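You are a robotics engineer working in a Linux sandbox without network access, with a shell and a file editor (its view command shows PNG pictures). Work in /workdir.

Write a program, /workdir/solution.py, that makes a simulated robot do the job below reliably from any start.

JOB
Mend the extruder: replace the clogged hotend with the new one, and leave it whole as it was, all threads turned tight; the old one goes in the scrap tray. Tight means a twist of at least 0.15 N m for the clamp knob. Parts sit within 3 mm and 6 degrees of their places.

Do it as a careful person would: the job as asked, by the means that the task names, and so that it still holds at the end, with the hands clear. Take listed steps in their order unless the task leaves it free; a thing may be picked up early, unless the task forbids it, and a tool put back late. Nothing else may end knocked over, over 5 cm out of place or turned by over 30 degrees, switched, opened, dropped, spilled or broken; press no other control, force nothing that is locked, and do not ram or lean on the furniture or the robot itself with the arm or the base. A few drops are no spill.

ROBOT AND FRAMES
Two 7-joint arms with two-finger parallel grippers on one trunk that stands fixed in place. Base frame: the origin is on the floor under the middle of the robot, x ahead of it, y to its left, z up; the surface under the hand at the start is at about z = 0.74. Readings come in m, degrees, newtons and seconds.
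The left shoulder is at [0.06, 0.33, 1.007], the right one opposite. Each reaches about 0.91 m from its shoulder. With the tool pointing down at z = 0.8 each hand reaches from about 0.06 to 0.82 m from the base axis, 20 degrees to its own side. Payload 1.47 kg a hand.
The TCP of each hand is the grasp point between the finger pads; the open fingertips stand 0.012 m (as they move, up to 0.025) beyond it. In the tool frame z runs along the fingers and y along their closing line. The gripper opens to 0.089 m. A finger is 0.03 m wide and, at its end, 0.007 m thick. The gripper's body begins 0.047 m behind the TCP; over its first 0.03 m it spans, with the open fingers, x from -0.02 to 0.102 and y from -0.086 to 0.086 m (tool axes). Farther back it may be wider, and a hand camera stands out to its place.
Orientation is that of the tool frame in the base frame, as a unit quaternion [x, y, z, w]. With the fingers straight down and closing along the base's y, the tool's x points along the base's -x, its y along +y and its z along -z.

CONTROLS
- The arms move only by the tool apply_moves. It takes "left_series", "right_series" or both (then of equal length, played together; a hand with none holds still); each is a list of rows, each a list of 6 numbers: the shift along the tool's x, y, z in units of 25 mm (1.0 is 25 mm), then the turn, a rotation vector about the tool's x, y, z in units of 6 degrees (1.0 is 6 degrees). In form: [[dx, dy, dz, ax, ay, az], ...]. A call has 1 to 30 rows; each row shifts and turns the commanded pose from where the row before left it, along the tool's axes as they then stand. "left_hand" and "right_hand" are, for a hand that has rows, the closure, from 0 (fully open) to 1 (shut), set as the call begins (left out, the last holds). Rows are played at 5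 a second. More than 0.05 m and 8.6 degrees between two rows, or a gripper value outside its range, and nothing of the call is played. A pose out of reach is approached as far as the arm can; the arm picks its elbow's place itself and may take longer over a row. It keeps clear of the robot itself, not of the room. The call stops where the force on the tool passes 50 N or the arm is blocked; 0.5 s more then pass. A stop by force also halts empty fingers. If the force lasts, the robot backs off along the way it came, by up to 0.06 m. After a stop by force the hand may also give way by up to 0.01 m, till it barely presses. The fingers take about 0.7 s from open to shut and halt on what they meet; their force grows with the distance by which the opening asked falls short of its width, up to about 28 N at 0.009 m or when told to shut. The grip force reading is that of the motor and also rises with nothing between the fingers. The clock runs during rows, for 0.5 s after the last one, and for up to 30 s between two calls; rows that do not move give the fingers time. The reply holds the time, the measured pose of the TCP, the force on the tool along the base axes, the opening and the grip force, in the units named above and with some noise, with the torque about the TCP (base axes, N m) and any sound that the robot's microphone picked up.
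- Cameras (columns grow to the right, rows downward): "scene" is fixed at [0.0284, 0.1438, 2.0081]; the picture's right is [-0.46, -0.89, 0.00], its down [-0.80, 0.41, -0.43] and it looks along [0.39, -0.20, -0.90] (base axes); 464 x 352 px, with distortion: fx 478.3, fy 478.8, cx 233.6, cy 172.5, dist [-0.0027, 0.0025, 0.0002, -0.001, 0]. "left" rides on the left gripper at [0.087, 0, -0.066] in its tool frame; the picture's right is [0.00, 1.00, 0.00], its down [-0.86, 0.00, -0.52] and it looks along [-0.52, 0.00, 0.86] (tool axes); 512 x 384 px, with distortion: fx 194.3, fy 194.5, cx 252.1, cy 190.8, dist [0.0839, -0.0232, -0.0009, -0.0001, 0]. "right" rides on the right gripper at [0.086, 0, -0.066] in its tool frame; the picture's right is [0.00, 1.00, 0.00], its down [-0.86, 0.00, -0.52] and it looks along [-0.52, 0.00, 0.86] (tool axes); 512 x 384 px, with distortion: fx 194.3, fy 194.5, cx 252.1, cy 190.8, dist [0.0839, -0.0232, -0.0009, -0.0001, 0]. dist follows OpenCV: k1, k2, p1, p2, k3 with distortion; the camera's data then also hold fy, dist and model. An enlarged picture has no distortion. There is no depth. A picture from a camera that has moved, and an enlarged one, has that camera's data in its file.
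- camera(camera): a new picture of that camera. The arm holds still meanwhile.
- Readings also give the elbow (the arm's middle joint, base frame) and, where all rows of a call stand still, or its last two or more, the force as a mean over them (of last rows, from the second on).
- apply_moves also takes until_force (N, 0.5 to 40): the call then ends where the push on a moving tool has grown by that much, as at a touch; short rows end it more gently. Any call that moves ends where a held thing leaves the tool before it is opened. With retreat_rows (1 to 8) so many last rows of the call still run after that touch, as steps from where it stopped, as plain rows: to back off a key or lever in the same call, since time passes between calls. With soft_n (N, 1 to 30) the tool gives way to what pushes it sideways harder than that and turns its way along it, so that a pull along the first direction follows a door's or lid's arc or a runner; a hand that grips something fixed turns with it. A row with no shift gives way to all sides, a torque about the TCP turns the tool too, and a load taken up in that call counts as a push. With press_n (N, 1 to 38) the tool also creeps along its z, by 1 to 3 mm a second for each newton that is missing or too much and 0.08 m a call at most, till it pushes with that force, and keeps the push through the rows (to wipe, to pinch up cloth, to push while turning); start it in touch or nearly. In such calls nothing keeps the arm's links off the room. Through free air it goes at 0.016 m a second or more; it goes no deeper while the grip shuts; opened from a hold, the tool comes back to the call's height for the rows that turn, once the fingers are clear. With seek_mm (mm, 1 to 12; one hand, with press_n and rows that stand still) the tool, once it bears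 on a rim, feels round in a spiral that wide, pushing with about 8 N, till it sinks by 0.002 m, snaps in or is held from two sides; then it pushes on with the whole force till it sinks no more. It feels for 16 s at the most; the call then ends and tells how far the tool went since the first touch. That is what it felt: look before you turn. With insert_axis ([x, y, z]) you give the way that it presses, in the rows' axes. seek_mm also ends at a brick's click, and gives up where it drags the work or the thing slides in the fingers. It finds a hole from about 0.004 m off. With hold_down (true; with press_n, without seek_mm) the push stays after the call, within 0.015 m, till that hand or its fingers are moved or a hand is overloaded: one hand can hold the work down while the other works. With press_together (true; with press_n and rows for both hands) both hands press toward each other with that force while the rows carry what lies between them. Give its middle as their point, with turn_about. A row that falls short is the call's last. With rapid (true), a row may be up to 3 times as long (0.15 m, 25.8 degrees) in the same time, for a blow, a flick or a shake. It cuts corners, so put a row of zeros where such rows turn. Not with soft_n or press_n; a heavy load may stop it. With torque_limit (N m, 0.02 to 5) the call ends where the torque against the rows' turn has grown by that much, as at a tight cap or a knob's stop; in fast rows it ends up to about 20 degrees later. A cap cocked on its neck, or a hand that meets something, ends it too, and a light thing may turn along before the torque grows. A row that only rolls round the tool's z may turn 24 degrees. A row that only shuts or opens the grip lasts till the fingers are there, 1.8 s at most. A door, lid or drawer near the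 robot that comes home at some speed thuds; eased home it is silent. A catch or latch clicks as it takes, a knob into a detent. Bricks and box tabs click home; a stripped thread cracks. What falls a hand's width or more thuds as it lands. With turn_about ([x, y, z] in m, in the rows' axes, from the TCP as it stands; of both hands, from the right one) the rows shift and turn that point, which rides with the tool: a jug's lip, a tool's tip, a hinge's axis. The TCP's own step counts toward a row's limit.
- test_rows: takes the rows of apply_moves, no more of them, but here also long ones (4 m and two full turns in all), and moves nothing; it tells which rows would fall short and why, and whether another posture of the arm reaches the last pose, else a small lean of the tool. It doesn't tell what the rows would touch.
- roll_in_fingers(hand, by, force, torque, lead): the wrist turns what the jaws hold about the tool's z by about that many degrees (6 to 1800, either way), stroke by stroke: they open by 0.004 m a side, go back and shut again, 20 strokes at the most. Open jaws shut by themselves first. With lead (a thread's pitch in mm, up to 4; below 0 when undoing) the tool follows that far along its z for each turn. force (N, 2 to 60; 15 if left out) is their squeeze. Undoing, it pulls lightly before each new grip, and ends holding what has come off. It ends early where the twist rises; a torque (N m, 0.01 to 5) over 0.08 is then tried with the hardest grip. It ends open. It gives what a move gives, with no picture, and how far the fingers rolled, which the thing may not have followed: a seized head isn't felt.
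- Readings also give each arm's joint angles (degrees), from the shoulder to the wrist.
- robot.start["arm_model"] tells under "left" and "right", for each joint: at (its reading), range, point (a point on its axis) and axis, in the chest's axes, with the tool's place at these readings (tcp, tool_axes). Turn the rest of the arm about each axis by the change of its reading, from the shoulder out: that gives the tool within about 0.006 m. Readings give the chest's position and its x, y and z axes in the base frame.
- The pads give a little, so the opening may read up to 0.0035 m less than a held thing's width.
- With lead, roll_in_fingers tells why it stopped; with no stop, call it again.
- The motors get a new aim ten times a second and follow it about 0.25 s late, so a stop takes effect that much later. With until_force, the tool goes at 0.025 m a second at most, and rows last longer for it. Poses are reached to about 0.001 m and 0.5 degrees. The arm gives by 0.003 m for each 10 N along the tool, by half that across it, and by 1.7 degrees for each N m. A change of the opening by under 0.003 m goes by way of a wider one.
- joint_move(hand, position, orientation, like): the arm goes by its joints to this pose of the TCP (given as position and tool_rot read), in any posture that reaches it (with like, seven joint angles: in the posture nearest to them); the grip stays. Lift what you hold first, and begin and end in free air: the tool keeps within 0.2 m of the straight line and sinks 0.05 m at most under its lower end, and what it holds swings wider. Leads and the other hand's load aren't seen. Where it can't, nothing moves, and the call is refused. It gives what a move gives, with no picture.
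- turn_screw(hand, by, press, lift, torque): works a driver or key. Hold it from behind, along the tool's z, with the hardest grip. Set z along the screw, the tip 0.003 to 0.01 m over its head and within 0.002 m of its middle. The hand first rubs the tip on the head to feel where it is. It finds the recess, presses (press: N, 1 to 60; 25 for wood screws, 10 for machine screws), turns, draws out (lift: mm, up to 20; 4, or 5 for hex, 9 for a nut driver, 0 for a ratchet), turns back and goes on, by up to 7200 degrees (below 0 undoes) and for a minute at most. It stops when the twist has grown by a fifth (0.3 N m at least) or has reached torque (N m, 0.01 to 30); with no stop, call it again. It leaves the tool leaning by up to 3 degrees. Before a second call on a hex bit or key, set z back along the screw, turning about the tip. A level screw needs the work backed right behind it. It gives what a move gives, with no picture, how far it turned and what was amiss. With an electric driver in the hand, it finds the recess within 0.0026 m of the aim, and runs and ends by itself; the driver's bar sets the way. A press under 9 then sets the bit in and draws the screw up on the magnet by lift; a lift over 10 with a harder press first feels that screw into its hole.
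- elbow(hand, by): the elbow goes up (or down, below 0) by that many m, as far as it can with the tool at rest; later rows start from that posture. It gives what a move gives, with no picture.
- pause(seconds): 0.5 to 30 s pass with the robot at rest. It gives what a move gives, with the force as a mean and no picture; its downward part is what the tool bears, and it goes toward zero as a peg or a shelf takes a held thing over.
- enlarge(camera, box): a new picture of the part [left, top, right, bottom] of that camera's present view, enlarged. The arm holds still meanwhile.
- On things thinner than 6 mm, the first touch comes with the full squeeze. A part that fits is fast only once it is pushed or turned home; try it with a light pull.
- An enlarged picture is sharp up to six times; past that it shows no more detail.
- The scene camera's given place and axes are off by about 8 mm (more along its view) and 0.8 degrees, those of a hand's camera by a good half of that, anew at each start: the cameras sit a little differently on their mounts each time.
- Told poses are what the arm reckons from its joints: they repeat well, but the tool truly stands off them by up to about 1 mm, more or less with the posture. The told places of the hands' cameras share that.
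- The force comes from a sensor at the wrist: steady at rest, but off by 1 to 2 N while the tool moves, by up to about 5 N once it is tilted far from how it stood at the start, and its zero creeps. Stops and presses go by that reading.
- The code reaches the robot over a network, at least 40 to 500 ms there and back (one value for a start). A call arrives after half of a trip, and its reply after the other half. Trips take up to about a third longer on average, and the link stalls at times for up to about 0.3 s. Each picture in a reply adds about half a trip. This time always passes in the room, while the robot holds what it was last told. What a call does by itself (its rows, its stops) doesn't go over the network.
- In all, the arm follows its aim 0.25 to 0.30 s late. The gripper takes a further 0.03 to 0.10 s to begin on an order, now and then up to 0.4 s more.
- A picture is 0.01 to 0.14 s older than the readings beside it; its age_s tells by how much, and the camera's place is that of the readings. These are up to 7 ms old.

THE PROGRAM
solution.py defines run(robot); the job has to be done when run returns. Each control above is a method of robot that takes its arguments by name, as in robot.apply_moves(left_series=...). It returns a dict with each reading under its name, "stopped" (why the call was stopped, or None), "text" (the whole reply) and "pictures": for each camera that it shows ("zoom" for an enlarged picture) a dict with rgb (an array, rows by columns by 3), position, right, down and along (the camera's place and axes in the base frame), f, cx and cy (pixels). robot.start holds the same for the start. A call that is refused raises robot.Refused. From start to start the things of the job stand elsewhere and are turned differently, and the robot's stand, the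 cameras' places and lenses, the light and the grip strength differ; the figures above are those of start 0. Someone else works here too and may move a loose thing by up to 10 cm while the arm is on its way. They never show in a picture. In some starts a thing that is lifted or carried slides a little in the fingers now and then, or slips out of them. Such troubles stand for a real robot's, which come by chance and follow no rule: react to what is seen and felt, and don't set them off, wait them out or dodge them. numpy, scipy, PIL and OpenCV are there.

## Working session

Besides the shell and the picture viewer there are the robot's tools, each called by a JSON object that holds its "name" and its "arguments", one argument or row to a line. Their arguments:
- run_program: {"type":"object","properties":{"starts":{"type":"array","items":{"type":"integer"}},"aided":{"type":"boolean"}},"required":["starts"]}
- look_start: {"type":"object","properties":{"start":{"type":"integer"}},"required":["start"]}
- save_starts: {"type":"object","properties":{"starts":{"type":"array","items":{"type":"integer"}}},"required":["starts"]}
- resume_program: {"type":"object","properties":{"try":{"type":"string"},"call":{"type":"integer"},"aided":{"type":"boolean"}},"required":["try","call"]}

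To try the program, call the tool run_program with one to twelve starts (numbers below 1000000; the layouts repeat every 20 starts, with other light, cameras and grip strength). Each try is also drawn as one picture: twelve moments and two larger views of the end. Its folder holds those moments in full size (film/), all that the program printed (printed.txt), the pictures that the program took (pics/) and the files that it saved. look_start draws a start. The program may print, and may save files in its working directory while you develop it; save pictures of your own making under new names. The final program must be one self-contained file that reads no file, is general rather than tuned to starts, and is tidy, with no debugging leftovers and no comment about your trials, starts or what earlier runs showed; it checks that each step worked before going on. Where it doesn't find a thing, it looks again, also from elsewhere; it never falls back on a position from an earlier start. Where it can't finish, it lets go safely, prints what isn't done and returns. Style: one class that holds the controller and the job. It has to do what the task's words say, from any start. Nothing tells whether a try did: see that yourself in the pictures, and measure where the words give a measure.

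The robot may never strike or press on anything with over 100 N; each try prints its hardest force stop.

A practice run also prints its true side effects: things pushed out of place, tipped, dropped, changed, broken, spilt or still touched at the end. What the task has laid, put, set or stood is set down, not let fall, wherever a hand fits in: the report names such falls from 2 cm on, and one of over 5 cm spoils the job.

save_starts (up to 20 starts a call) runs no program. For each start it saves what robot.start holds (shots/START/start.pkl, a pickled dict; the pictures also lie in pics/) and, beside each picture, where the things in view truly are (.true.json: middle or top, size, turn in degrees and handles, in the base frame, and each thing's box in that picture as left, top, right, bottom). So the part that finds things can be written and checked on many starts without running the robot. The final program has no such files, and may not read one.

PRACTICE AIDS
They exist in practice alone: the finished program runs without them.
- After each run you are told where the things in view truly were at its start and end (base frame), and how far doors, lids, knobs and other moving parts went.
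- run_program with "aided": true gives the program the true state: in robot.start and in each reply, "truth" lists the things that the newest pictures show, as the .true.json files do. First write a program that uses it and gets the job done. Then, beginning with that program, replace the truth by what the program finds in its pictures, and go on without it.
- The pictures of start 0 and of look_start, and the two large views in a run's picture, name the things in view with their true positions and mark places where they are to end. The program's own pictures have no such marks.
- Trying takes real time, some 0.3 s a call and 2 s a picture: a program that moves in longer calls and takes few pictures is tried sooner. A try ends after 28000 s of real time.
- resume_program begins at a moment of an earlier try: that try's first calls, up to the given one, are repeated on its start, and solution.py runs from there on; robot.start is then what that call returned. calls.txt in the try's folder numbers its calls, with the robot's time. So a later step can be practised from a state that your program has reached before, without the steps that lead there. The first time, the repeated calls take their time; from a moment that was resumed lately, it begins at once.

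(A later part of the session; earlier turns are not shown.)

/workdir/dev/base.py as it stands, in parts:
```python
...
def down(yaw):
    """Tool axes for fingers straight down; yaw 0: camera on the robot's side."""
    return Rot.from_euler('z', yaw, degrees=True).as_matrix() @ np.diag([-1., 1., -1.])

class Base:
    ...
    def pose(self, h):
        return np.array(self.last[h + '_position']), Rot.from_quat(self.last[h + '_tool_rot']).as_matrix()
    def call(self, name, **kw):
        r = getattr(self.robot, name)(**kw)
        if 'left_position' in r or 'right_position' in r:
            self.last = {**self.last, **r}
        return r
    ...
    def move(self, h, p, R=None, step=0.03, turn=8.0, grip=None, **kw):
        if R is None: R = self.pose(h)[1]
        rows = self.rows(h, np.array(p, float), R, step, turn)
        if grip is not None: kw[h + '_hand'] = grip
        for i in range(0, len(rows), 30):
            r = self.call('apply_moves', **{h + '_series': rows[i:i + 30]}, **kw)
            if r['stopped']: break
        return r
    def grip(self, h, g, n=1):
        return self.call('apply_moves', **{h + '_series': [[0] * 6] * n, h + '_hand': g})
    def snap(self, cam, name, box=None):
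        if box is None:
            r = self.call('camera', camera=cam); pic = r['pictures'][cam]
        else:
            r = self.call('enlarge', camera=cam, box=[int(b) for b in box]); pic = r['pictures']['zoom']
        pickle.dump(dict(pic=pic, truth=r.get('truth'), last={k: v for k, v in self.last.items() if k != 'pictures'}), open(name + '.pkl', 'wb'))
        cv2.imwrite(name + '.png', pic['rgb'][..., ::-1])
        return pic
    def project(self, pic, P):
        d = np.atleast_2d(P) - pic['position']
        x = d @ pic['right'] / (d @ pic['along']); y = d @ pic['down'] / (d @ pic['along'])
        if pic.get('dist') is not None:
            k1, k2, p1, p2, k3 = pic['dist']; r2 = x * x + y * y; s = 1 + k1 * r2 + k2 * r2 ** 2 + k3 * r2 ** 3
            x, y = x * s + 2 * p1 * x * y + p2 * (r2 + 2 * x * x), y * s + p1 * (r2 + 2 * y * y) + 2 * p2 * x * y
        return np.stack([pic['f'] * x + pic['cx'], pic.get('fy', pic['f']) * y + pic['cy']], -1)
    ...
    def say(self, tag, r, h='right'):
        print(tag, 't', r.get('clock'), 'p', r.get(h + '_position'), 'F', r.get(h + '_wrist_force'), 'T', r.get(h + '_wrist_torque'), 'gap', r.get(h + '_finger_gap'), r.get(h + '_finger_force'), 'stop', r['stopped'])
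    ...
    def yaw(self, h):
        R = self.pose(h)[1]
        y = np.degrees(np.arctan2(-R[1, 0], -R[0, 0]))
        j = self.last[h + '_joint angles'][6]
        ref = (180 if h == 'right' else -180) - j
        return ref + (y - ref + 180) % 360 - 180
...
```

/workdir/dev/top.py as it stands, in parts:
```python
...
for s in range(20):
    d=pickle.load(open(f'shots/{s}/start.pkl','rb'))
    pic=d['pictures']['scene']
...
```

{"name": "run_program", "arguments": {
  "starts": [6],
  "aided": true
}}

```text
start 6: the program ran to its end; ended at 303 s after 186 calls; force stops 0; side effects: none; picture: runs/004_start6/film.png
truly, at the start (base frame, m): extruder body middle [0.469, -0.126, 0.761], turned -93.0 degrees; new hotend middle [0.48, 0.109, 0.751], turned 91.0 degrees; hotend clamp middle [0.457, -0.125, 0.765], turned -93.0 degrees; fan shroud middle [0.435, -0.124, 0.766], turned -93.0 degrees; clamp knob middle [0.458, -0.096, 0.787], turned -93.0 degrees; clamp knob middle [0.456, -0.154, 0.787], turned -93.0 degrees; clogged hotend middle [0.43, -0.124, 0.759], turned -93.0 degrees; scrap top [0.607, 0.03, 0.744], turned 91.0 degrees; scrap tray middle [0.607, 0.03, 0.754], turned 91.0 degrees; plug-in relay middle [0.516, 0.325, 0.764], turned -90.0 degrees
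truly, at the end (base frame, m): extruder body middle [0.471, -0.126, 0.761], turned -87.0 degrees; new hotend middle [0.48, 0.109, 0.751], turned 91.0 degrees; hotend clamp middle [0.459, -0.126, 0.765], turned -88.0 degrees; fan shroud middle [0.437, -0.127, 0.766], turned -88.0 degrees; clamp knob middle [0.399, -0.33, 0.751], turned 24.0 degrees; clamp knob middle [0.469, -0.33, 0.751], turned 24.0 degrees; clogged hotend middle [0.432, -0.128, 0.759], turned -87.0 degrees; scrap top [0.607, 0.03, 0.744], turned 91.0 degrees; scrap tray middle [0.607, 0.03, 0.754], turned 91.0 degrees; leaflet middle [0.812, -0.075, 0.873], turned -94.0 degrees; plug-in relay middle [0.516, 0.325, 0.764], turned -90.0 degrees
1534, 0.8151] F [-0.8, -0.1, 5.0] T [-0.04, -0.02, -0.01] gap 0.0229 28.0 stop None
      [-98.3, -15.7, 122.3, 134.2, 21.2, 39.4, -111.8] [0.499, 0.866, 0.0, -0.001]
   err [ 0.6 -0.4  2.6] [ 0.31 -0.08 -0.1 ]
stroke 9 t 260.9 p [0.4605, -0.1543, 0.8149] F [-0.7, 0.8, 4.0] T [0.04, -0.04, 0.0] gap 0.0229 27.9 stop None
      [-98.4, -15.9, 122.2, 134.0, 21.6, 39.5, -112.6] [0.497, 0.868, 0.0, -0.001]
      [('extruder', [0.472, -0.125, 0.761], -87.0, 0), ('clamp kn', [0.399, -0.33, 0.751], 24.0, 0), ('clamp kn', [0.461, -0.155, 0.792], 146.0, 0)]
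   err [-0.1  0.9  3.2] [-0.06  0.1   0.1 ]
stroke 10 t 269.7 p [0.4604, -0.1536, 0.8159] F [-1.8, 0.3, 4.6] T [-0.01, -0.11, -0.01] gap 0.0229 27.5 stop None
      [-98.2, -15.5, 122.1, 134.2, 21.1, 39.2, -111.8] [0.499, 0.867, 0.001, 0.0]
      [('extruder', [0.472, -0.125, 0.761], -88.0, 0), ('clamp kn', [0.399, -0.33, 0.751], 24.0, 0), ('clamp kn', [0.461, -0.154, 0.792], 25.0, 0)]
   err [-0.2  0.1  2.5] [ 0.17 -0.3   0.1 ]
stroke 11 t 278.5 p [0.4608, -0.1541, 0.8162] F [-1.6, -1.0, 7.4] T [-0.08, -0.05, 0.0] gap 0.0229 27.7 stop None
      [-98.3, -15.4, 122.1, 134.3, 21.5, 39.1, -112.6] [0.498, 0.867, 0.004, -0.002]
      [('extruder', [0.472, -0.125, 0.761], -88.0, 0), ('clamp kn', [0.399, -0.33, 0.751], 24.0, 0), ('clamp kn', [0.461, -0.154, 0.792], -96.0, 0)]
   err [ 0.3 -0.5  2.9] [-0.02  0.26 -0.26]
stroke 12 t 287.2 p [0.4605, -0.1536, 0.8164] F [-1.5, 0.8, 5.0] T [0.0, -0.09, -0.01] gap 0.0229 28.2 stop None
      [-98.1, -15.4, 122.0, 134.3, 21.0, 39.1, -111.9] [0.498, 0.867, 0.002, 0.0]
      [('extruder', [0.472, -0.125, 0.761], -87.0, 0), ('clamp kn', [0.399, -0.33, 0.751], 24.0, 0), ('clamp kn', [0.461, -0.155, 0.792], 144.0, 0)]
lift t 289.6 p [0.4598, -0.1552, 0.8179] F [-0.7, -0.2, 0.2] T [0.03, -0.1, -0.01] gap 0.0229 28.0 stop None
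lift t 292.1 p [0.4609, -0.1534, 0.8366] F [-0.5, 0.1, 0.0] T [-0.01, -0.07, 0.0] gap 0.0229 27.6 stop None
      [('extruder', [0.471, -0.126, 0.761], -87.0, 0), ('clamp kn', [0.399, -0.33, 0.751], 24.0, 0), ('clamp kn', [0.461, -0.154, 0.812], 144.0, 0)]
set t 299.1 p [0.4699, -0.3297, 0.7757] F [-0.5, -0.2, 0.5] T [0.03, -0.08, 0.0] gap 0.0229 27.6 stop stopped in row 8 (right hand): the force on the tool changed by as much as was asked; the commanded pose now lies on the row's line, as far along as the tool got
      [('extruder', [0.471, -0.126, 0.761], -87.0, 0), ('clamp kn', [0.399, -0.33, 0.751], 24.0, 0), ('clamp kn', [0.469, -0.33, 0.751], 24.0, 0)]
```

```bash
cd /workdir/runs; ls; cd 004*; grep -vE "^left|^chest|elbow" printed.txt | cut -c1-220 | head -90
```

```text
002_start15
003_start6
004_start6
   err [0.9 0.2 0.3] [-0.1  -0.06 -0.26]
   err [ 0.  -0.3 -0.1] [0.   0.   0.25]
   err [ 0.1 -0.2  0. ] [-0.1  -0.06  0.25]
   err [-0.4  0.8  0. ] [-0.04 -0.16 -0.26]
   err [-0.1 -0.3 -0.2] [ 0.    0.   -0.26]
   err [-0.1 -0.2 -0.2] [0.   0.   0.25]
stroke 0 t 44.4 p [0.4588, -0.0953, 0.8127] F [-0.5, 0.3, 5.3] T [-0.06, 0.09, -0.02] gap 0.0229 28.0 stop None
      [-112.1, -15.7, 142.3, 129.3, 15.5, 38.9, -100.7] [0.501, 0.866, 0.002, 0.0]
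clock: 44.4
right_position: [0.4588, -0.0953, 0.8127]
right_tool_rot: [0.501, 0.866, 0.002, 0.0]
right_wrist_force: [-0.5, 0.3, 5.3]
right_wrist_torque: [-0.06, 0.09, -0.02]
right_finger_gap: 0.0229
right_finger_force: 28.0
right_joint angles: [-112.1, -15.7, 142.3, 129.3, 15.5, 38.9, -100.7]
right joints allow a turn about the tool's z of: [310.0, -80.0]
      [('extruder', [0.47, -0.125, 0.761], -92.0, 0), ('clamp kn', [0.459, -0.096, 0.787], 147.0, 0), ('clamp kn', [0.456, -0.154, 0.787], -92.0, 0)]
   err [-0.1 -0.5  2.5] [0.18 0.37 0.1 ]
stroke 1 t 53.1 p [0.4585, -0.0952, 0.8126] F [-1.9, 1.5, 6.9] T [-0.06, 0.03, -0.01] gap 0.0229 28.1 stop None
      [-106.0, -17.5, 136.1, 128.9, 19.1, 39.9, -103.5] [0.499, 0.866, 0.0, -0.001]
   err [-0.3  0.9  3.1] [-0.04 -0.16  0.1 ]
stroke 2 t 61.8 p [0.4584, -0.0956, 0.8132] F [-0.8, -0.2, 6.5] T [-0.09, -0.04, -0.02] gap 0.0229 28.0 stop None
      [-101.5, -18.7, 131.5, 128.9, 21.7, 40.5, -105.4] [0.498, 0.867, 0.001, 0.0]
   err [ 0.7 -0.7  2.8] [ 0.2   0.11 -0.16]
stroke 3 t 70.4 p [0.459, -0.0957, 0.8132] F [-2.9, -0.2, 8.7] T [-0.05, 0.04, -0.03] gap 0.0229 28.0 stop None
      [-99.1, -20.0, 128.8, 128.4, 24.4, 41.3, -107.5] [0.498, 0.867, 0.001, -0.002]
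      [('extruder', [0.471, -0.125, 0.761], -91.0, 0), ('clamp kn', [0.459, -0.096, 0.789], 146.0, 0), ('clamp kn', [0.458, -0.154, 0.787], -91.0, 0)]
   err [-0.9  0.4  3.6] [-0.26 -0.02 -0.1 ]
stroke 4 t 79.3 p [0.4583, -0.0951, 0.814] F [-2.3, 1.2, 7.7] T [0.01, 0.03, -0.01] gap 0.0229 27.1 stop None
      [-96.6, -20.8, 126.5, 128.5, 25.5, 41.7, -107.8] [0.501, 0.866, 0.001, -0.001]
   err [ 0.6 -0.3  2.8] [ 0.06 -0.1   0.1 ]
stroke 5 t 88.0 p [0.459, -0.0953, 0.8139] F [-2.4, 0.3, 6.7] T [0.0, -0.02, -0.02] gap 0.0229 28.2 stop None
      [-95.9, -21.3, 125.6, 128.3, 26.2, 41.9, -108.7] [0.498, 0.867, 0.0, 0.0]
   err [0.2 0.3 3.8] [ 0.1   0.06 -0.1 ]
stroke 6 t 96.8 p [0.4591, -0.0957, 0.8148] F [-1.2, -0.4, 6.5] T [-0.05, 0.0, -0.03] gap 0.0229 27.8 stop None
      [-95.3, -21.5, 124.8, 128.3, 26.9, 42.2, -109.0] [0.501, 0.866, 0.002, -0.001]
      [('extruder', [0.472, -0.125, 0.761], -90.0, 0), ('clamp kn', [0.459, -0.096, 0.791], 145.0, 0), ('clamp kn', [0.459, -0.154, 0.787], -90.0, 0)]
   err [-0.9 -0.1  2.4] [-0.14 -0.21 -0.  ]
stroke 7 t 105.8 p [0.4578, -0.0948, 0.8151] F [-0.8, 2.4, 6.1] T [0.0, 0.13, -0.02] gap 0.0229 28.0 stop None
      [-94.5, -21.4, 124.3, 128.6, 26.9, 41.9, -108.8] [0.5, 0.866, 0.001, 0.001]
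   err [0.8 0.3 3.5] [-0.11  0.2   0.25]
stroke 8 t 114.8 p [0.4593, -0.0956, 0.8159] F [-0.6, -0.2, 5.6] T [-0.12, 0.0, -0.03] gap 0.0225 27.6 stop None
      [-94.8, -21.7, 124.3, 128.1, 26.5, 42.5, -109.1] [0.497, 0.868, -0.002, 0.001]
   err [-0.6 -0.1  2.2] [ 0.    0.   -0.26]
stroke 9 t 123.5 p [0.4575, -0.0943, 0.8156] F [-1.9, 1.8, 5.8] T [0.06, -0.05, -0.01] gap 0.0229 28.3 stop None
      [-94.4, -21.5, 124.2, 128.4, 26.6, 42.2, -108.6] [0.5, 0.866, 0.0, 0.001]
      [('extruder', [0.471, -0.124, 0.761], -89.0, 0), ('clamp kn', [0.458, -0.096, 0.792], 145.0, 0), ('clamp kn', [0.459, -0.153, 0.787], -89.0, 0)]
   err [0.5 0.1 3.4] [0.36 0.07 0.25]
stroke 10 t 132.2 p [0.4587, -0.0953, 0.8163] F [-2.9, 0.3, 6.7] T [-0.06, -0.09, -0.02] gap 0.0229 27.4 stop None
      [-94.8, -21.4, 124.3, 128.2, 26.9, 42.5, -109.6] [0.496, 0.868, 0.001, -0.002]
      [('extruder', [0.472, -0.124, 0.761], -89.0, 0), ('clamp kn', [0.459, -0.096, 0.792], 25.0, 0), ('clamp kn', [0.46, -0.153, 0.787], -89.0, 0)]
   err [0.2 0.6 3.2] [-0.14 -0.21 -0.16]
stroke 11 t 141.0 p [0.4587, -0.0952, 0.8172] F [-1.0, -0.4, 4.5] T [-0.02, -0.1, -0.01] gap 0.0229 27.8 stop None
      [-94.3, -21.3, 124.0, 128.3, 26.3, 42.4, -108.6] [0.499, 0.866, 0.0, 0.001]
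      [('extruder', [0.472, -0.124, 0.761], -89.0, 0), ('clamp kn', [0.459, -0.095, 0.792], -95.0, 0), ('clamp kn', [0.46, -0.153, 0.787], -89.0, 0)]
   err [-0.8 -0.1  2.2] [-0.21  0.14  0.1 ]
stroke 12 t 149.9 p [0.4581, -0.094, 0.8166] F [-2.5, 0.5, 6.3] T [-0.01, -0.07, -0.02] gap 0.0229 27.5 stop None
      [-94.4, -21.4, 124.2, 128.2, 26.4, 42.5, -108.6] [0.499, 0.867, 0.0, 0.001]
      [('extruder', [0.471, -0.124, 0.761], -89.0, 0), ('clamp kn', [0.459, -0.095, 0.792], 145.0, 0), ('clamp kn', [0.46, -0.153, 0.787], -88.0, 0)]
lift t 152.3 p [0.4575, -0.0956, 0.8179] F [-0.9, 0.4, 0.4] T [-0.01, -0.05, -0.01] gap 0.0229 28.0 stop None
lift t 154.8 p [0.458, -0.0942, 0.8363] F [-0.5, 0.3, 0.1] T [-0.05, -0.07, -0.01] gap 0.0229 27.2 stop None
      [('extruder', [0.471, -0.125, 0.761], -88.0, 0), ('clamp kn', [0.458, -0.095, 0.811], 144.0, 1), ('clamp kn', [0.46, -0.155, 0.787], -88.0, 0)]
set t 162.1 p [0.4, -0.3302, 0.7762] F [-0.8, 0.2, 0.7] T [-0.03, -0.07, -0.01] gap 0.0229 28.2 stop stopped in row 9 (right hand): the force on the tool changed by as much as was asked; the commanded pose now lies on th
      [('extruder', [0.471, -0.125, 0.761], -88.0, 0), ('clamp kn', [0.399, -0.33, 0.751], 24.0, 0), ('clamp kn', [0.46, -0.155, 0.787], -88.0, 0)]
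   err [ 0.5  0.  -0.7] [ 0.27 -0.24 -0.  ]
   err [ 0.1 -0.5  0.7] [-0.37  0.18 -0.1 ]
   err [ 0.  -0.5 -0.3] [ 0.17 -0.3  -0.1 ]
   err [-0.2  0.7 -0.3] [-0.37  0.18 -0.1 ]
   err [ 0.  -0.5 -0.3] [ 0.37 -0.18  0.41]
   err [ 0.3 -0.4  0.2] [ 0.14  0.21 -0.1 ]
stroke 0 t 182.1 p [0.4608, -0.1544, 0.8121] F [-2.4, 1.0, 7.6] T [-0.07, -0.02, 0.01] gap 0.0229 28.2 stop None
      [-98.0, -16.8, 121.8, 134.1, 23.3, 39.2, -113.4] [0.501, 0.866, 0.001, -0.001]
clock: 182.1
right_position: [0.4608, -0.1544, 0.8121]
right_tool_rot: [0.501, 0.866, 0.001, -0.001]
right_wrist_force: [-2.4, 1.0, 7.6]
right_wrist_torque: [-0.07, -0.02, 0.01]
right_finger_gap: 0.0229
right_finger_force: 28.2
right_joint angles: [-98.0, -16.8, 121.8, 134.1, 23.3, 39.2, -113.4]
right joints allow a turn about the tool's z of: [320.0, -70.0]
      [('extruder', [0.472, -0.126, 0.761], -87.0, 0), ('clamp kn', [0.399, -0.33, 0.751], 24.0, 0), ('clamp kn', [0.461, -0.155, 0.787], 152.0, 0)]
   err [-0.2 -0.1  2.7] [-0.04 -0.16  0.1 ]
stroke 1 t 190.9 p [0.4611, -0.1546, 0.8124] F [-2.5, 0.1, 7.8] T [0.0, 0.02, -0.03] gap 0.0229 28.3 stop None
      [-98.2, -16.4, 122.0, 134.4, 23.1, 38.7, -113.3] [0.502, 0.865, 0.004, -0.001]
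   err [-0.2  0.6  3.3] [-0.43  0.28 -0.  ]
stroke 2 t 199.5 p [0.4607, -0.1543, 0.8126] F [-2.8, 1.2, 5.5] T [0.02, -0.26, -0.02] gap 0.0229 27.9 stop None
      [-98.5, -16.4, 122.4, 134.1, 21.8, 39.2, -112.4] [0.499, 0.867, -0.002, 0.001]
   err [-0.4 -0.1  3. ] [ 0.26  0.02 -0.  ]
```

```bash
cd /workdir; cat >> dev/base.py <<'EOF'
    def cam(self, h):
        if not hasattr(self, 'mount'): self.mount = {}
        if h not in self.mount:
            pic = self.call('camera', camera=h)['pictures'][h]
            p, R = self.pose(h)
            self.mount[h] = (pic, p, R)
        pic, p0, R0 = self.mount[h]; p, R = self.pose(h); D = R @ R0.T
        return {**pic, 'position': p + D @ (pic['position'] - p0), **{k: D @ pic[k] for k in ('right', 'down', 'along')}}
    def look(self, h, name, P, half=0.06):
        pic = self.cam(h)
        u, v = self.project(pic, P)[0]
        w = max(32, half * pic['f'] / ((np.array(P) - pic['position']) @ pic['along']))
        box = [max(0, u - w * 4 / 3), max(0, v - w), min(512, u + w * 4 / 3), min(384, v + w)]
        return self.snap(h, name, box)
    def orbit(self, h, name, P, yaws, half=0.06, dz=0.07, back=0.0):
        for k, a in enumerate(yaws):
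            R = down(a)
            self.fast(h, np.array(P) + [0, 0, dz] + R[:, 0] * back, a)
            self.look(h, f'{name}{k}', P, half)
    def fast(self, h, p, yaw, **kw):
        y0 = self.yaw(h); p0, R0 = self.pose(h)
        n = int(np.ceil(abs(yaw - y0) / 24))
        rows = [[0, 0, 0, 0, 0, float(-(yaw - y0) / n / 6)]] * n if abs(yaw - y0) > 8 else []
        R1 = Rot.from_euler('z', yaw - y0, degrees=True).as_matrix() @ R0 if rows else R0
        rows = rows + self.rows(h, np.array(p), down(yaw), start=(p0, R1)) + [[0] * 6]
        return self.call('apply_moves', **{h + '_series': rows}, **kw)
EOF
cat > dev/e4.py <<'EOF'
def run(robot):
    b = Base(robot); h = 'right'
    b.cam(h)
    def T(r):
        print('    ', [(t['name'][:8], t['centre'], t['yaw'], t['tilt']) for t in r['truth'] if t['name'] in ('fan shroud', 'hotend clamp', 'clogged hotend', 'extruder body')])
    for i in range(5):
        r = b.call('apply_moves', right_series=[[0] * 6]); print('zero', r['right_position'], r['right_tool_rot'])
    for i in range(6):
        r = b.call('apply_moves', right_series=[[0.008, 0, 0, 0, 0, 0]]); print('x+.2', r['right_position'], r['right_tool_rot'])
    for i in range(6):
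        r = b.call('apply_moves', right_series=[[-0.008, 0, 0, 0, 0, 0]]); print('x-.2', r['right_position'], r['right_tool_rot'])
    O = np.array([0.4587, -0.1264, 0.74]); ey = 2.5; Y = 180 + ey
    u = np.array([np.cos(np.radians(ey)), np.sin(np.radians(ey)), 0]); Z = np.array([0, 0, 1.])
    b.grip(h, 0)
    b.orbit(h, 'nok', O - 0.01 * u + 0.03 * Z, [90, Y], half=0.055, dz=0.055)
    jobs = [('shroud', -0.028, 0.787, 0.3, [0.42, -0.25], 0.779, 0.045), ('clamp', 0.0, 0.7765, 0.0, [0.53, -0.27], 0.7575, 0.04), ('old', -0.025, 0.780, 0.58, [0.5, -0.02], 0.772, 0.035)]
    for name, off, z, g, spot, zs, half in jobs:
        P = O + off * u; P[2] = z
        b.fast(h, P + 0.045 * Z, Y, right_hand=g)
        r = b.move(h, P + 0.012 * Z, down(Y), step=0.01)
        r = b.move(h, P, down(Y), step=0.004, until_force=4); b.say(name + ' down', r)
        b.look(h, name + '_pre', O + 0.028 * Z - 0.012 * u, 0.04)
        r = b.grip(h, 1.0); b.say('grip', r)
        b.look(h, name + '_grip', O + 0.028 * Z - 0.012 * u, 0.04)
        r = b.move(h, b.pose(h)[0] + 0.03 * Z, step=0.003); b.say('lift', r)
        b.say('weight', b.call('pause', seconds=0.5))
        b.look(h, name + '_held', O + 0.043 * Z - 0.012 * u, 0.048); T(b.last)
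        b.fast(h, P + 0.06 * Z, Y)
        b.fast(h, spot + [z + 0.06], Y)
        b.fast(h, spot + [zs + 0.006], Y)
        r = b.move(h, spot + [zs - 0.006], down(Y), step=0.002, until_force=2); b.say('set', r)
        b.grip(h, g)
        b.fast(h, spot + [0.83], Y, right_hand=g)
        b.grip(h, 0)
        b.orbit(h, name, np.array(spot + [0.755]) + (0.007 * u if name == 'shroud' else 0), [Y, 120, 45, 270], half=half, dz=0.055, back=0.0); T(b.last)
        b.fast(h, spot + [0.83], Y)
        b.orbit(h, 'after_' + name, O + 0.02 * Z, [Y, 90, 30] + ([150, 250, 320] if name == 'old' else []), half=0.055, dz=0.055); T(b.last)
    b.orbit(h, 'new', np.array([0.48, 0.109, 0.751]), [270, 200, 140, 90, 50], half=0.035, dz=0.05)
    b.fast(h, [0.5, 0.05, 0.86], 60)
    b.orbit(h, 'tray', np.array([0.607, 0.03, 0.754]), [60, 180], half=0.09, dz=0.1)
    b.orbit(h, 'knob', np.array([0.469, -0.33, 0.751]), [200, 270], half=0.02, dz=0.06)
    b.fast(h, [0.469, -0.33, 0.775], 270)
    b.look(h, 'knob_low', np.array([0.469, -0.33, 0.751]), 0.02)
    b.fast(h, [0.469, -0.33, 0.85], 270)
EOF
cat dev/base.py dev/e4.py > solution.py; tail -2 runs/004_start6/calls.txt
```

```text
185 301.3 s camera
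186 303.4 s apply_moves
```

{"name": "resume_program", "arguments": {
  "try": "004_start6",
  "call": 186,
  "aided": true
}}

```text
start 6: the program crashed; ended at 435 s after 124 calls; force stops 0; side effects: none; picture: runs/005_start6/film.png
truly, at the start (base frame, m): extruder body middle [0.469, -0.126, 0.761], turned -93.0 degrees; new hotend middle [0.48, 0.109, 0.751], turned 91.0 degrees; hotend clamp middle [0.457, -0.125, 0.765], turned -93.0 degrees; fan shroud middle [0.435, -0.124, 0.766], turned -93.0 degrees; clamp knob middle [0.458, -0.096, 0.787], turned -93.0 degrees; clamp knob middle [0.456, -0.154, 0.787], turned -93.0 degrees; clogged hotend middle [0.43, -0.124, 0.759], turned -93.0 degrees; scrap top [0.607, 0.03, 0.744], turned 91.0 degrees; scrap tray middle [0.607, 0.03, 0.754], turned 91.0 degrees; plug-in relay middle [0.516, 0.325, 0.764], turned -90.0 degrees
truly, at the end (base frame, m): extruder body middle [0.471, -0.126, 0.761], turned -88.0 degrees; new hotend middle [0.48, 0.109, 0.751], turned 91.0 degrees; hotend clamp middle [0.529, -0.27, 0.746], turned -88.0 degrees; fan shroud middle [0.426, -0.25, 0.758], turned -87.0 degrees; clamp knob middle [0.399, -0.33, 0.751], turned 24.0 degrees; clamp knob middle [0.469, -0.33, 0.751], turned 24.0 degrees; clogged hotend middle [0.498, -0.02, 0.751], turned -88.0 degrees; scrap top [0.607, 0.03, 0.744], turned 91.0 degrees; scrap tray middle [0.607, 0.03, 0.754], turned 91.0 degrees; leaflet middle [0.812, -0.075, 0.873], turned -94.0 degrees; plug-in relay middle [0.516, 0.325, 0.764], turned -90.0 degrees; terminal plug middle [0.564, 0.344, 0.759], turned -90.0 degrees; blade fuse middle [0.516, 0.37, 0.759], turned -90.0 degrees; parts stand middle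 [0.54, 0.37, 0.748], turned -90.0 degrees; thumb nut middle [0.661, 0.34, 0.751], turned 90.0 degrees
ed ', [0.431, -0.128, 0.759], -87.0, 0)]
old down t 397.0 p [0.4338, -0.1269, 0.7801] F [-0.6, -0.3, 0.1] T [0.06, -0.1, 0.0] gap 0.0372 0.0 stop None
grip t 398.1 p [0.4338, -0.1269, 0.7803] F [-0.4, -0.3, 0.7] T [0.06, -0.07, 0.0] gap 0.0221 28.3 stop None
lift t 401.1 p [0.4334, -0.1274, 0.8098] F [-1.0, 0.2, -0.2] T [-0.02, -0.16, 0.0] gap 0.0221 28.5 stop None
weight t 402.1 p [0.4334, -0.1274, 0.8096] F [-0.7, -0.3, -0.2] T [0.05, -0.12, 0.0] gap 0.0221 26.9 stop None
     [('extruder', [0.471, -0.126, 0.761], -88.0, 0), ('hotend c', [0.529, -0.27, 0.746], -88.0, 0), ('fan shro', [0.426, -0.25, 0.758], -87.0, 0), ('clogged ', [0.431, -0.128, 0.788], -87.0, 1)]
set t 409.1 p [0.5, -0.0198, 0.7727] F [-0.5, -0.3, -0.1] T [0.04, -0.07, 0.0] gap 0.0221 27.8 stop stopped in row 5 (right hand): the force on the tool changed by as much as was asked; the commanded pose now lies on the row's line, as far along as the tool got
     [('extruder', [0.471, -0.126, 0.761], -88.0, 0), ('hotend c', [0.529, -0.27, 0.746], -88.0, 0), ('fan shro', [0.426, -0.25, 0.758], -87.0, 0), ('clogged ', [0.498, -0.02, 0.751], -88.0, 0)]
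     [('extruder', [0.471, -0.126, 0.761], -88.0, 0), ('hotend c', [0.529, -0.27, 0.746], -88.0, 0), ('fan shro', [0.426, -0.25, 0.758], -87.0, 0), ('clogged ', [0.498, -0.02, 0.751], -88.0, 0)]
Traceback (most recent call last):
  File "solution.py", line 155, in run
    b.orbit(h, 'new', np.array([0.48, 0.109, 0.751]), [270, 200, 140, 90, 50], half=0.035, dz=0.05)
    ~~~~~~~^^^^^^^^^^^^^^^^^^^^^^^^^^^^^^^^^^^^^^^^^^^^^^^^^^^^^^^^^^^^^^^^^^^^^^^^^^^^^^^^^^^^^^^^
  File "solution.py", line 110, in orbit
    self.look(h, f'{name}{k}', P, half)
    ~~~~~~~~~^^^^^^^^^^^^^^^^^^^^^^^^^^
  File "solution.py", line 105, in look
    return self.snap(h, name, box)
           ~~~~~~~~~^^^^^^^^^^^^^^
  File "solution.py", line 44, in snap
    r = self.call('enlarge', camera=cam, box=[int(b) for b in box]); pic = r['pictures']['zoom']
  File "solution.py", line 17, in call
    r = getattr(self.robot, name)(**kw)
Refused: -63 is not a number from 0 to 384
```

```bash
cd /workdir/runs; ls; cd 005*; cut -c1-260 printed.txt | head -70
```

```text
002_start15
003_start6
004_start6
005_start6
zero [0.4684, -0.1259, 0.8806] [1.0, 0.003, -0.002, -0.002]
zero [0.4684, -0.1258, 0.8807] [1.0, 0.003, -0.002, -0.002]
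zero [0.4684, -0.1259, 0.8807] [1.0, 0.003, -0.002, -0.002]
zero [0.4684, -0.1259, 0.8807] [1.0, 0.003, -0.002, -0.002]
zero [0.4684, -0.1259, 0.8807] [1.0, 0.003, -0.002, -0.002]
x+.2 [0.4684, -0.1259, 0.8807] [1.0, 0.003, -0.002, -0.002]
x+.2 [0.4684, -0.1259, 0.8807] [1.0, 0.003, -0.002, -0.002]
x+.2 [0.4693, -0.1256, 0.8808] [1.0, 0.003, -0.002, -0.002]
x+.2 [0.4694, -0.1257, 0.8808] [1.0, 0.003, -0.002, -0.002]
x+.2 [0.4694, -0.1257, 0.8808] [1.0, 0.003, -0.002, -0.002]
x+.2 [0.4694, -0.1257, 0.8808] [1.0, 0.003, -0.002, -0.002]
x-.2 [0.4694, -0.1257, 0.8808] [1.0, 0.003, -0.002, -0.002]
x-.2 [0.4694, -0.1257, 0.8808] [1.0, 0.003, -0.002, -0.002]
x-.2 [0.4694, -0.1257, 0.8808] [1.0, 0.003, -0.002, -0.002]
x-.2 [0.4694, -0.1257, 0.8808] [1.0, 0.003, -0.002, -0.002]
x-.2 [0.4685, -0.126, 0.8808] [1.0, 0.003, -0.002, -0.002]
x-.2 [0.4685, -0.1259, 0.8809] [1.0, 0.003, -0.002, -0.002]
shroud down t 326.0 p [0.4311, -0.1276, 0.788] F [-0.4, 0.1, 0.2] T [-0.01, -0.06, 0.0] gap 0.0624 0.0 stop None
grip t 327.6 p [0.431, -0.1277, 0.7881] F [-0.4, 0.0, 0.4] T [-0.01, -0.07, 0.0] gap 0.046 27.6 stop None
lift t 330.5 p [0.4315, -0.1275, 0.8176] F [-0.6, -0.1, -0.2] T [0.01, -0.09, 0.0] gap 0.046 27.6 stop None
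weight t 331.6 p [0.4315, -0.1274, 0.8175] F [-0.3, -0.2, -0.4] T [0.03, -0.05, 0.0] gap 0.046 27.9 stop None
     [('extruder', [0.471, -0.126, 0.761], -87.0, 0), ('hotend c', [0.459, -0.126, 0.765], -88.0, 0), ('fan shro', [0.438, -0.127, 0.795], -88.0, 0), ('clogged ', [0.432, -0.128, 0.759], -87.0, 0)]
set t 337.5 p [0.4201, -0.2501, 0.7801] F [-0.7, -0.4, 0.3] T [0.0, -0.1, 0.0] gap 0.046 28.1 stop stopped in row 5 (right hand): the force on the tool changed by as much as was asked; the commanded pose now lies on the row's line, as far along as the tool got
     [('extruder', [0.471, -0.126, 0.761], -87.0, 0), ('hotend c', [0.459, -0.126, 0.765], -88.0, 0), ('fan shro', [0.426, -0.25, 0.758], -87.0, 0), ('clogged ', [0.432, -0.128, 0.759], -87.0, 0)]
     [('extruder', [0.471, -0.126, 0.761], -87.0, 0), ('hotend c', [0.459, -0.126, 0.765], -88.0, 0), ('fan shro', [0.426, -0.25, 0.758], -87.0, 0), ('clogged ', [0.432, -0.128, 0.759], -87.0, 0)]
clamp down t 361.4 p [0.4591, -0.1253, 0.7766] F [-0.5, -0.2, 0.1] T [0.02, -0.08, 0.0] gap 0.0888 0.1 stop None
grip t 363.0 p [0.4591, -0.1256, 0.777] F [-0.7, -0.1, 0.5] T [0.01, -0.1, -0.01] gap 0.08 27.4 stop None
lift t 365.9 p [0.4583, -0.1259, 0.8063] F [-0.4, 0.0, 0.3] T [0.0, -0.06, -0.01] gap 0.08 27.2 stop None
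weight t 367.0 p [0.4583, -0.126, 0.806] F [-0.7, 0.0, 0.4] T [-0.01, -0.1, -0.01] gap 0.08 27.0 stop None
     [('extruder', [0.471, -0.126, 0.761], -88.0, 0), ('hotend c', [0.458, -0.126, 0.794], -88.0, 1), ('fan shro', [0.426, -0.25, 0.758], -87.0, 0), ('clogged ', [0.431, -0.128, 0.759], -87.0, 0)]
set t 373.2 p [0.5299, -0.2696, 0.7581] F [-0.7, 0.1, 0.5] T [-0.01, -0.11, 0.0] gap 0.08 28.1 stop stopped in row 5 (right hand): the force on the tool changed by as much as was asked; the commanded pose now lies on the row's line, as far along as the tool go
     [('extruder', [0.471, -0.126, 0.761], -88.0, 0), ('hotend c', [0.529, -0.27, 0.746], -88.0, 0), ('fan shro', [0.426, -0.25, 0.758], -87.0, 0), ('clogged ', [0.431, -0.128, 0.759], -87.0, 0)]
     [('extruder', [0.471, -0.126, 0.761], -88.0, 0), ('hotend c', [0.529, -0.27, 0.746], -88.0, 0), ('fan shro', [0.426, -0.25, 0.758], -87.0, 0), ('clogged ', [0.431, -0.128, 0.759], -87.0, 0)]
old down t 397.0 p [0.4338, -0.1269, 0.7801] F [-0.6, -0.3, 0.1] T [0.06, -0.1, 0.0] gap 0.0372 0.0 stop None
grip t 398.1 p [0.4338, -0.1269, 0.7803] F [-0.4, -0.3, 0.7] T [0.06, -0.07, 0.0] gap 0.0221 28.3 stop None
lift t 401.1 p [0.4334, -0.1274, 0.8098] F [-1.0, 0.2, -0.2] T [-0.02, -0.16, 0.0] gap 0.0221 28.5 stop None
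weight t 402.1 p [0.4334, -0.1274, 0.8096] F [-0.7, -0.3, -0.2] T [0.05, -0.12, 0.0] gap 0.0221 26.9 stop None
     [('extruder', [0.471, -0.126, 0.761], -88.0, 0), ('hotend c', [0.529, -0.27, 0.746], -88.0, 0), ('fan shro', [0.426, -0.25, 0.758], -87.0, 0), ('clogged ', [0.431, -0.128, 0.788], -87.0, 1)]
set t 409.1 p [0.5, -0.0198, 0.7727] F [-0.5, -0.3, -0.1] T [0.04, -0.07, 0.0] gap 0.0221 27.8 stop stopped in row 5 (right hand): the force on the tool changed by as much as was asked; the commanded pose now lies on the row's line, as far along as the tool go
     [('extruder', [0.471, -0.126, 0.761], -88.0, 0), ('hotend c', [0.529, -0.27, 0.746], -88.0, 0), ('fan shro', [0.426, -0.25, 0.758], -87.0, 0), ('clogged ', [0.498, -0.02, 0.751], -88.0, 0)]
     [('extruder', [0.471, -0.126, 0.761], -88.0, 0), ('hotend c', [0.529, -0.27, 0.746], -88.0, 0), ('fan shro', [0.426, -0.25, 0.758], -87.0, 0), ('clogged ', [0.498, -0.02, 0.751], -88.0, 0)]
Traceback (most recent call last):
  File "solution.py", line 155, in run
    b.orbit(h, 'new', np.array([0.48, 0.109, 0.751]), [270, 200, 140, 90, 50], half=0.035, dz=0.05)
    ~~~~~~~^^^^^^^^^^^^^^^^^^^^^^^^^^^^^^^^^^^^^^^^^^^^^^^^^^^^^^^^^^^^^^^^^^^^^^^^^^^^^^^^^^^^^^^^
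  File "solution.py", line 110, in orbit
    self.look(h, f'{name}{k}', P, half)
    ~~~~~~~~~^^^^^^^^^^^^^^^^^^^^^^^^^^
  File "solution.py", line 105, in look
    return self.snap(h, name, box)
           ~~~~~~~~~^^^^^^^^^^^^^^
  File "solution.py", line 44, in snap
    r = self.call('enlarge', camera=cam, box=[int(b) for b in box]); pic = r['pictures']['zoom']
  File "solution.py", line 17, in call
    r = getattr(self.robot, name)(**kw)
Refused: -63 is not a number from 0 to 384
```

```bash
cd /workdir; cat > dev/mont.py <<'EOF'
import sys,cv2,numpy as np
def mont(files,out,cols=3,scale=1):
    ims=[cv2.imread(f) if isinstance(f,str) else f for f in files]
    H=max(i.shape[0] for i in ims);W=max(i.shape[1] for i in ims)
    ims=[cv2.copyMakeBorder(i,0,H-i.shape[0],0,W-i.shape[1],cv2.BORDER_CONSTANT) for i in ims]
    while len(ims)%cols: ims.append(ims[0]*0)
    m=np.vstack([np.hstack(ims[i:i+cols]) for i in range(0,len(ims),cols)])
    if scale!=1: m=cv2.resize(m,None,fx=scale,fy=scale,interpolation=cv2.INTER_CUBIC if scale>1 else cv2.INTER_AREA)
    cv2.imwrite(out,m)
if __name__=='__main__':
    d=sys.argv[1]; mont([f'{d}/{n}.png' for n in sys.argv[4:]],'/workdir/pics/v.png',int(sys.argv[2]),float(sys.argv[3]))
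EOF
tail -5 runs/005_start6/calls.txt; ls runs/005_start6/*.png | xargs -n1 basename | tr '\n' ' '; python3 dev/mont.py runs/005_start6 3 1 shroud_pre shroud_held shroud1 clamp_grip clamp_held clamp1 old_pre old_held old1
```

```text
305 431.6 s apply_moves
306 431.7 s enlarge
307 433.3 s apply_moves
308 433.4 s enlarge
309 435.2 s apply_moves
after_clamp0.png after_clamp1.png after_clamp2.png after_old0.png after_old1.png after_old2.png after_old3.png after_old4.png after_old5.png after_shroud0.png after_shroud1.png after_shroud2.png clamp0.png clamp1.png clamp2.png clamp3.png clamp_grip.png clamp_held.png clamp_pre.png film.png nok0.png nok1.png old0.png old1.png old2.png old3.png old_grip.png old_held.png old_pre.png shroud0.png shroud1.png shroud2.png shroud3.png shroud_grip.png shroud_held.png shroud_pre.png 
```

View /workdir/pics/v.png

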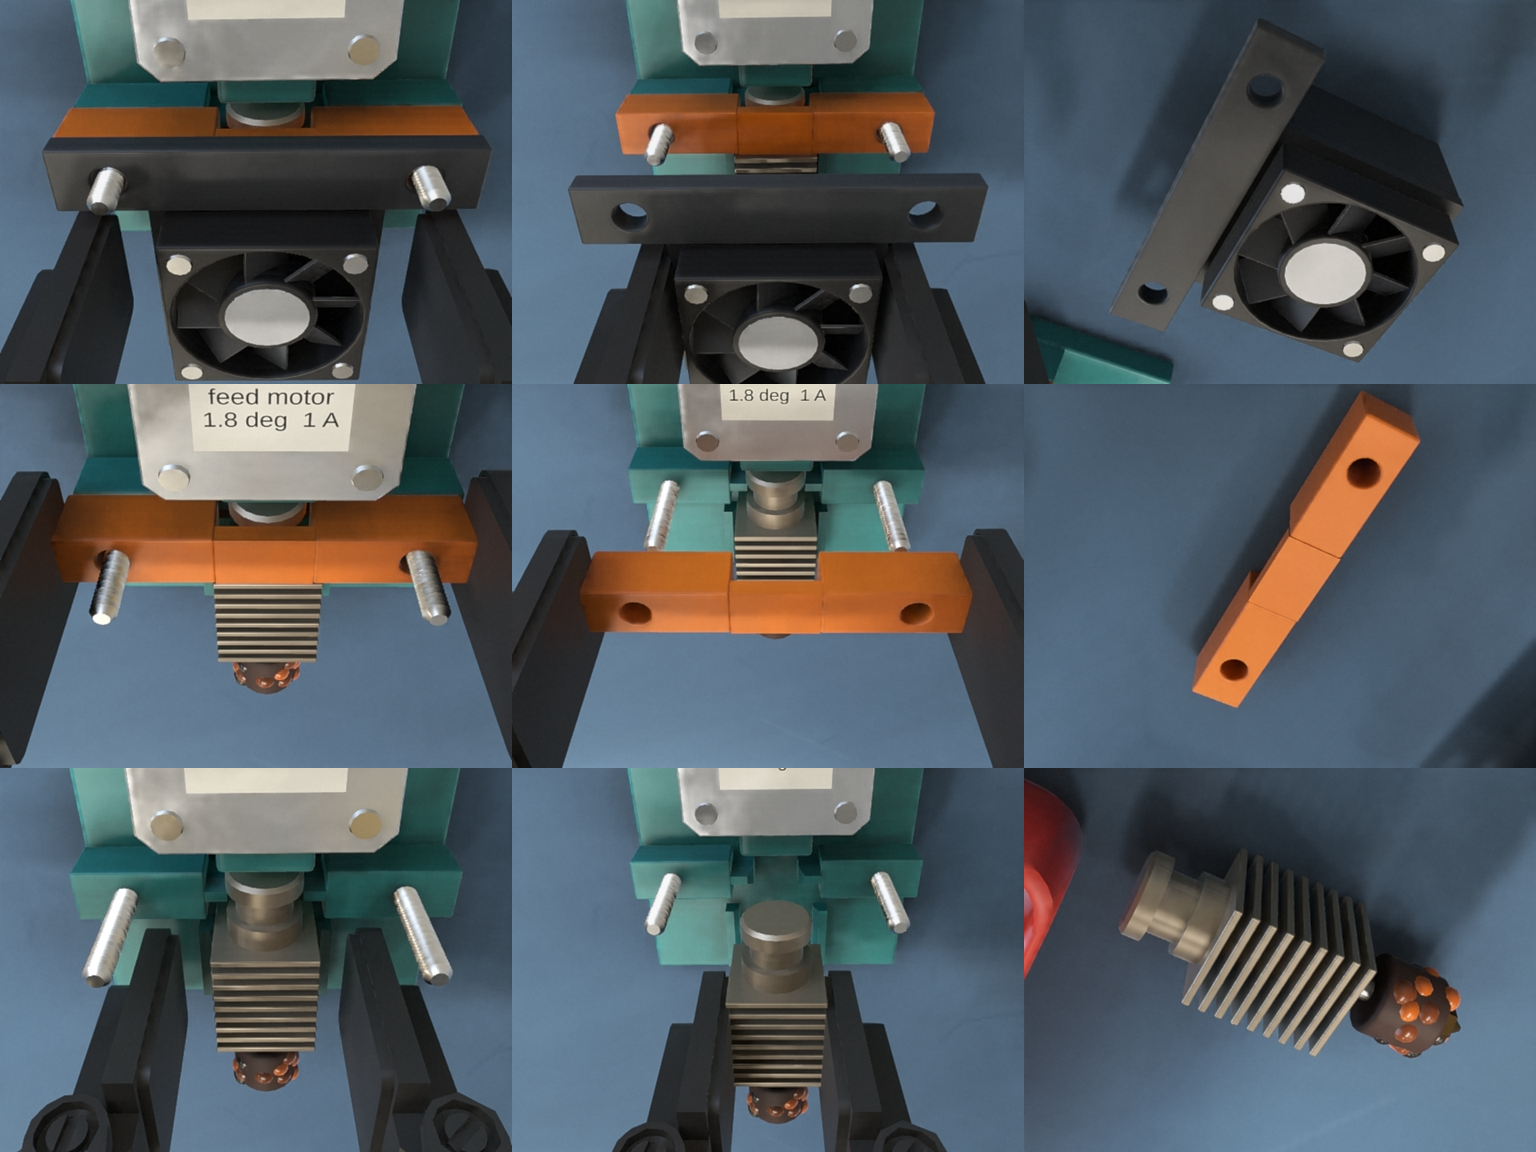

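```bash
cd /workdir; python3 dev/mont.py runs/005_start6 3 1.2 after_old0 after_old1 after_old2 after_old3 after_clamp1 after_shroud1; python3 - <<'EOF'
import pickle
for n in ['after_old4','after_old5']:
    d=pickle.load(open(f'/workdir/runs/005_start6/{n}.pkl','rb'))['last']
    print(d['right_position'],d['right_tool_rot'],d['right_joint angles'],d['right_elbow'])
EOF
```

```text
[0.4595, -0.1264, 0.8151] [0.82, 0.573, -0.004, 0.009] [-122.9, -11.7, 150.3, 132.2, 7.5, 38.3, -48.0] [0.138, -0.2571, 1.285]
[0.4588, -0.1265, 0.8151] [0.341, 0.94, -0.009, -0.004] [-122.3, -12.1, 149.4, 131.5, 9.2, 39.5, -119.6] [0.1391, -0.2549, 1.284]
```

View /workdir/pics/v.png

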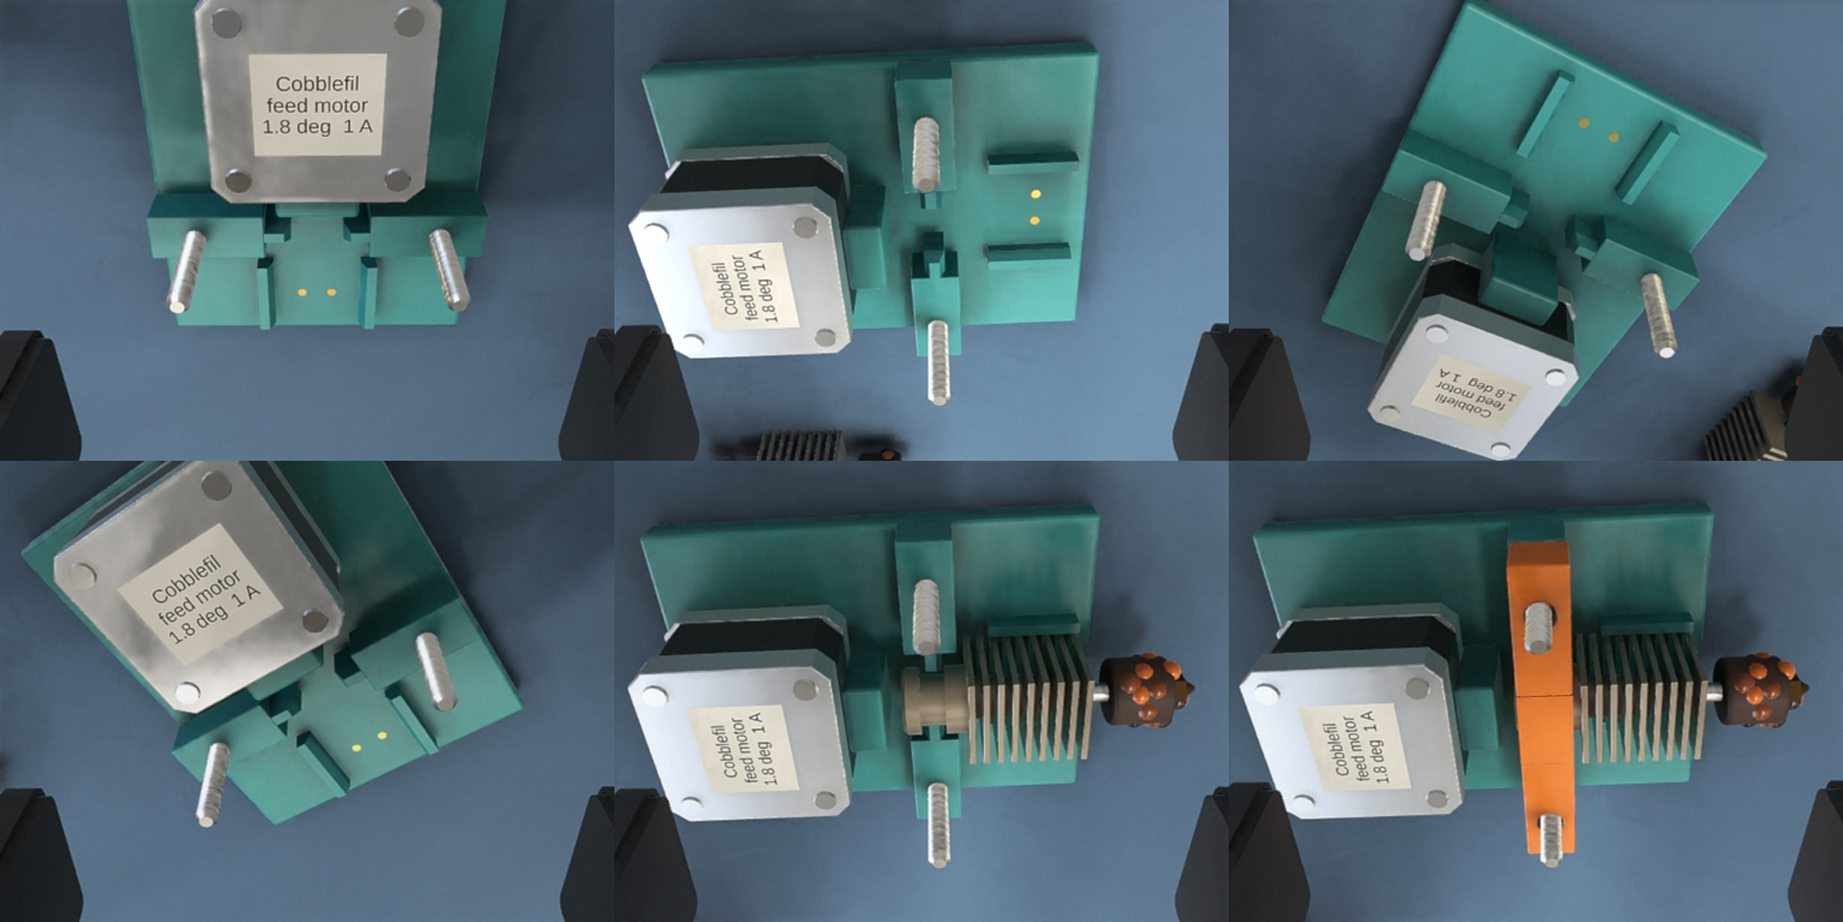

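View /workdir/runs/005_start6/film/11_435s.png

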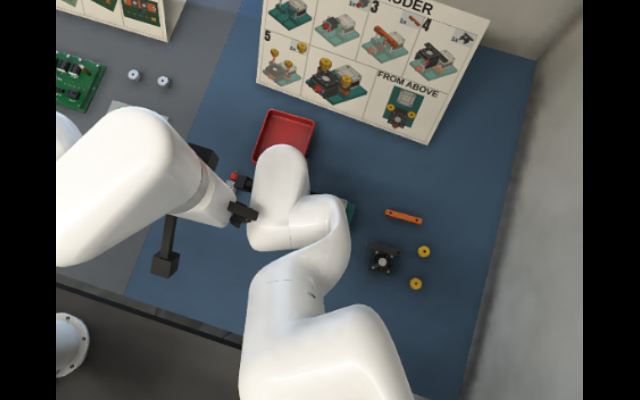

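```bash
cd /workdir
python3 - <<'EOF'
import sys; sys.path.insert(0,'dev')
from base import *
from mont import mont
ims=[]
for s in range(20):
    d=pickle.load(open(f'shots/{s}/start.pkl','rb'))
    T=json.load(open(f'shots/{s}/pics/000_scene.true.json'))['things']+json.load(open(f'shots/{s}/pics/000_right.true.json'))['things']
    c=[t for t in T if t['name']=='extruder body'][0]['centre']
    for h in ['right']:
        pic=d['pictures'][h]
        u,v=Base.project(None,pic,np.array(c)+[0,0.1,0])[0]
        im=cv2.getRectSubPix(pic['rgb'][...,::-1].copy(),(240,150),(float(u),float(v)))
        im=cv2.resize(im,None,fx=1.5,fy=1.5,interpolation=cv2.INTER_CUBIC)
        cv2.putText(im,str(s),(5,20),0,0.7,(0,0,255),2); ims.append(im)
mont(ims,'pics/v.png',5)
EOF
```

```text
(no output)
```

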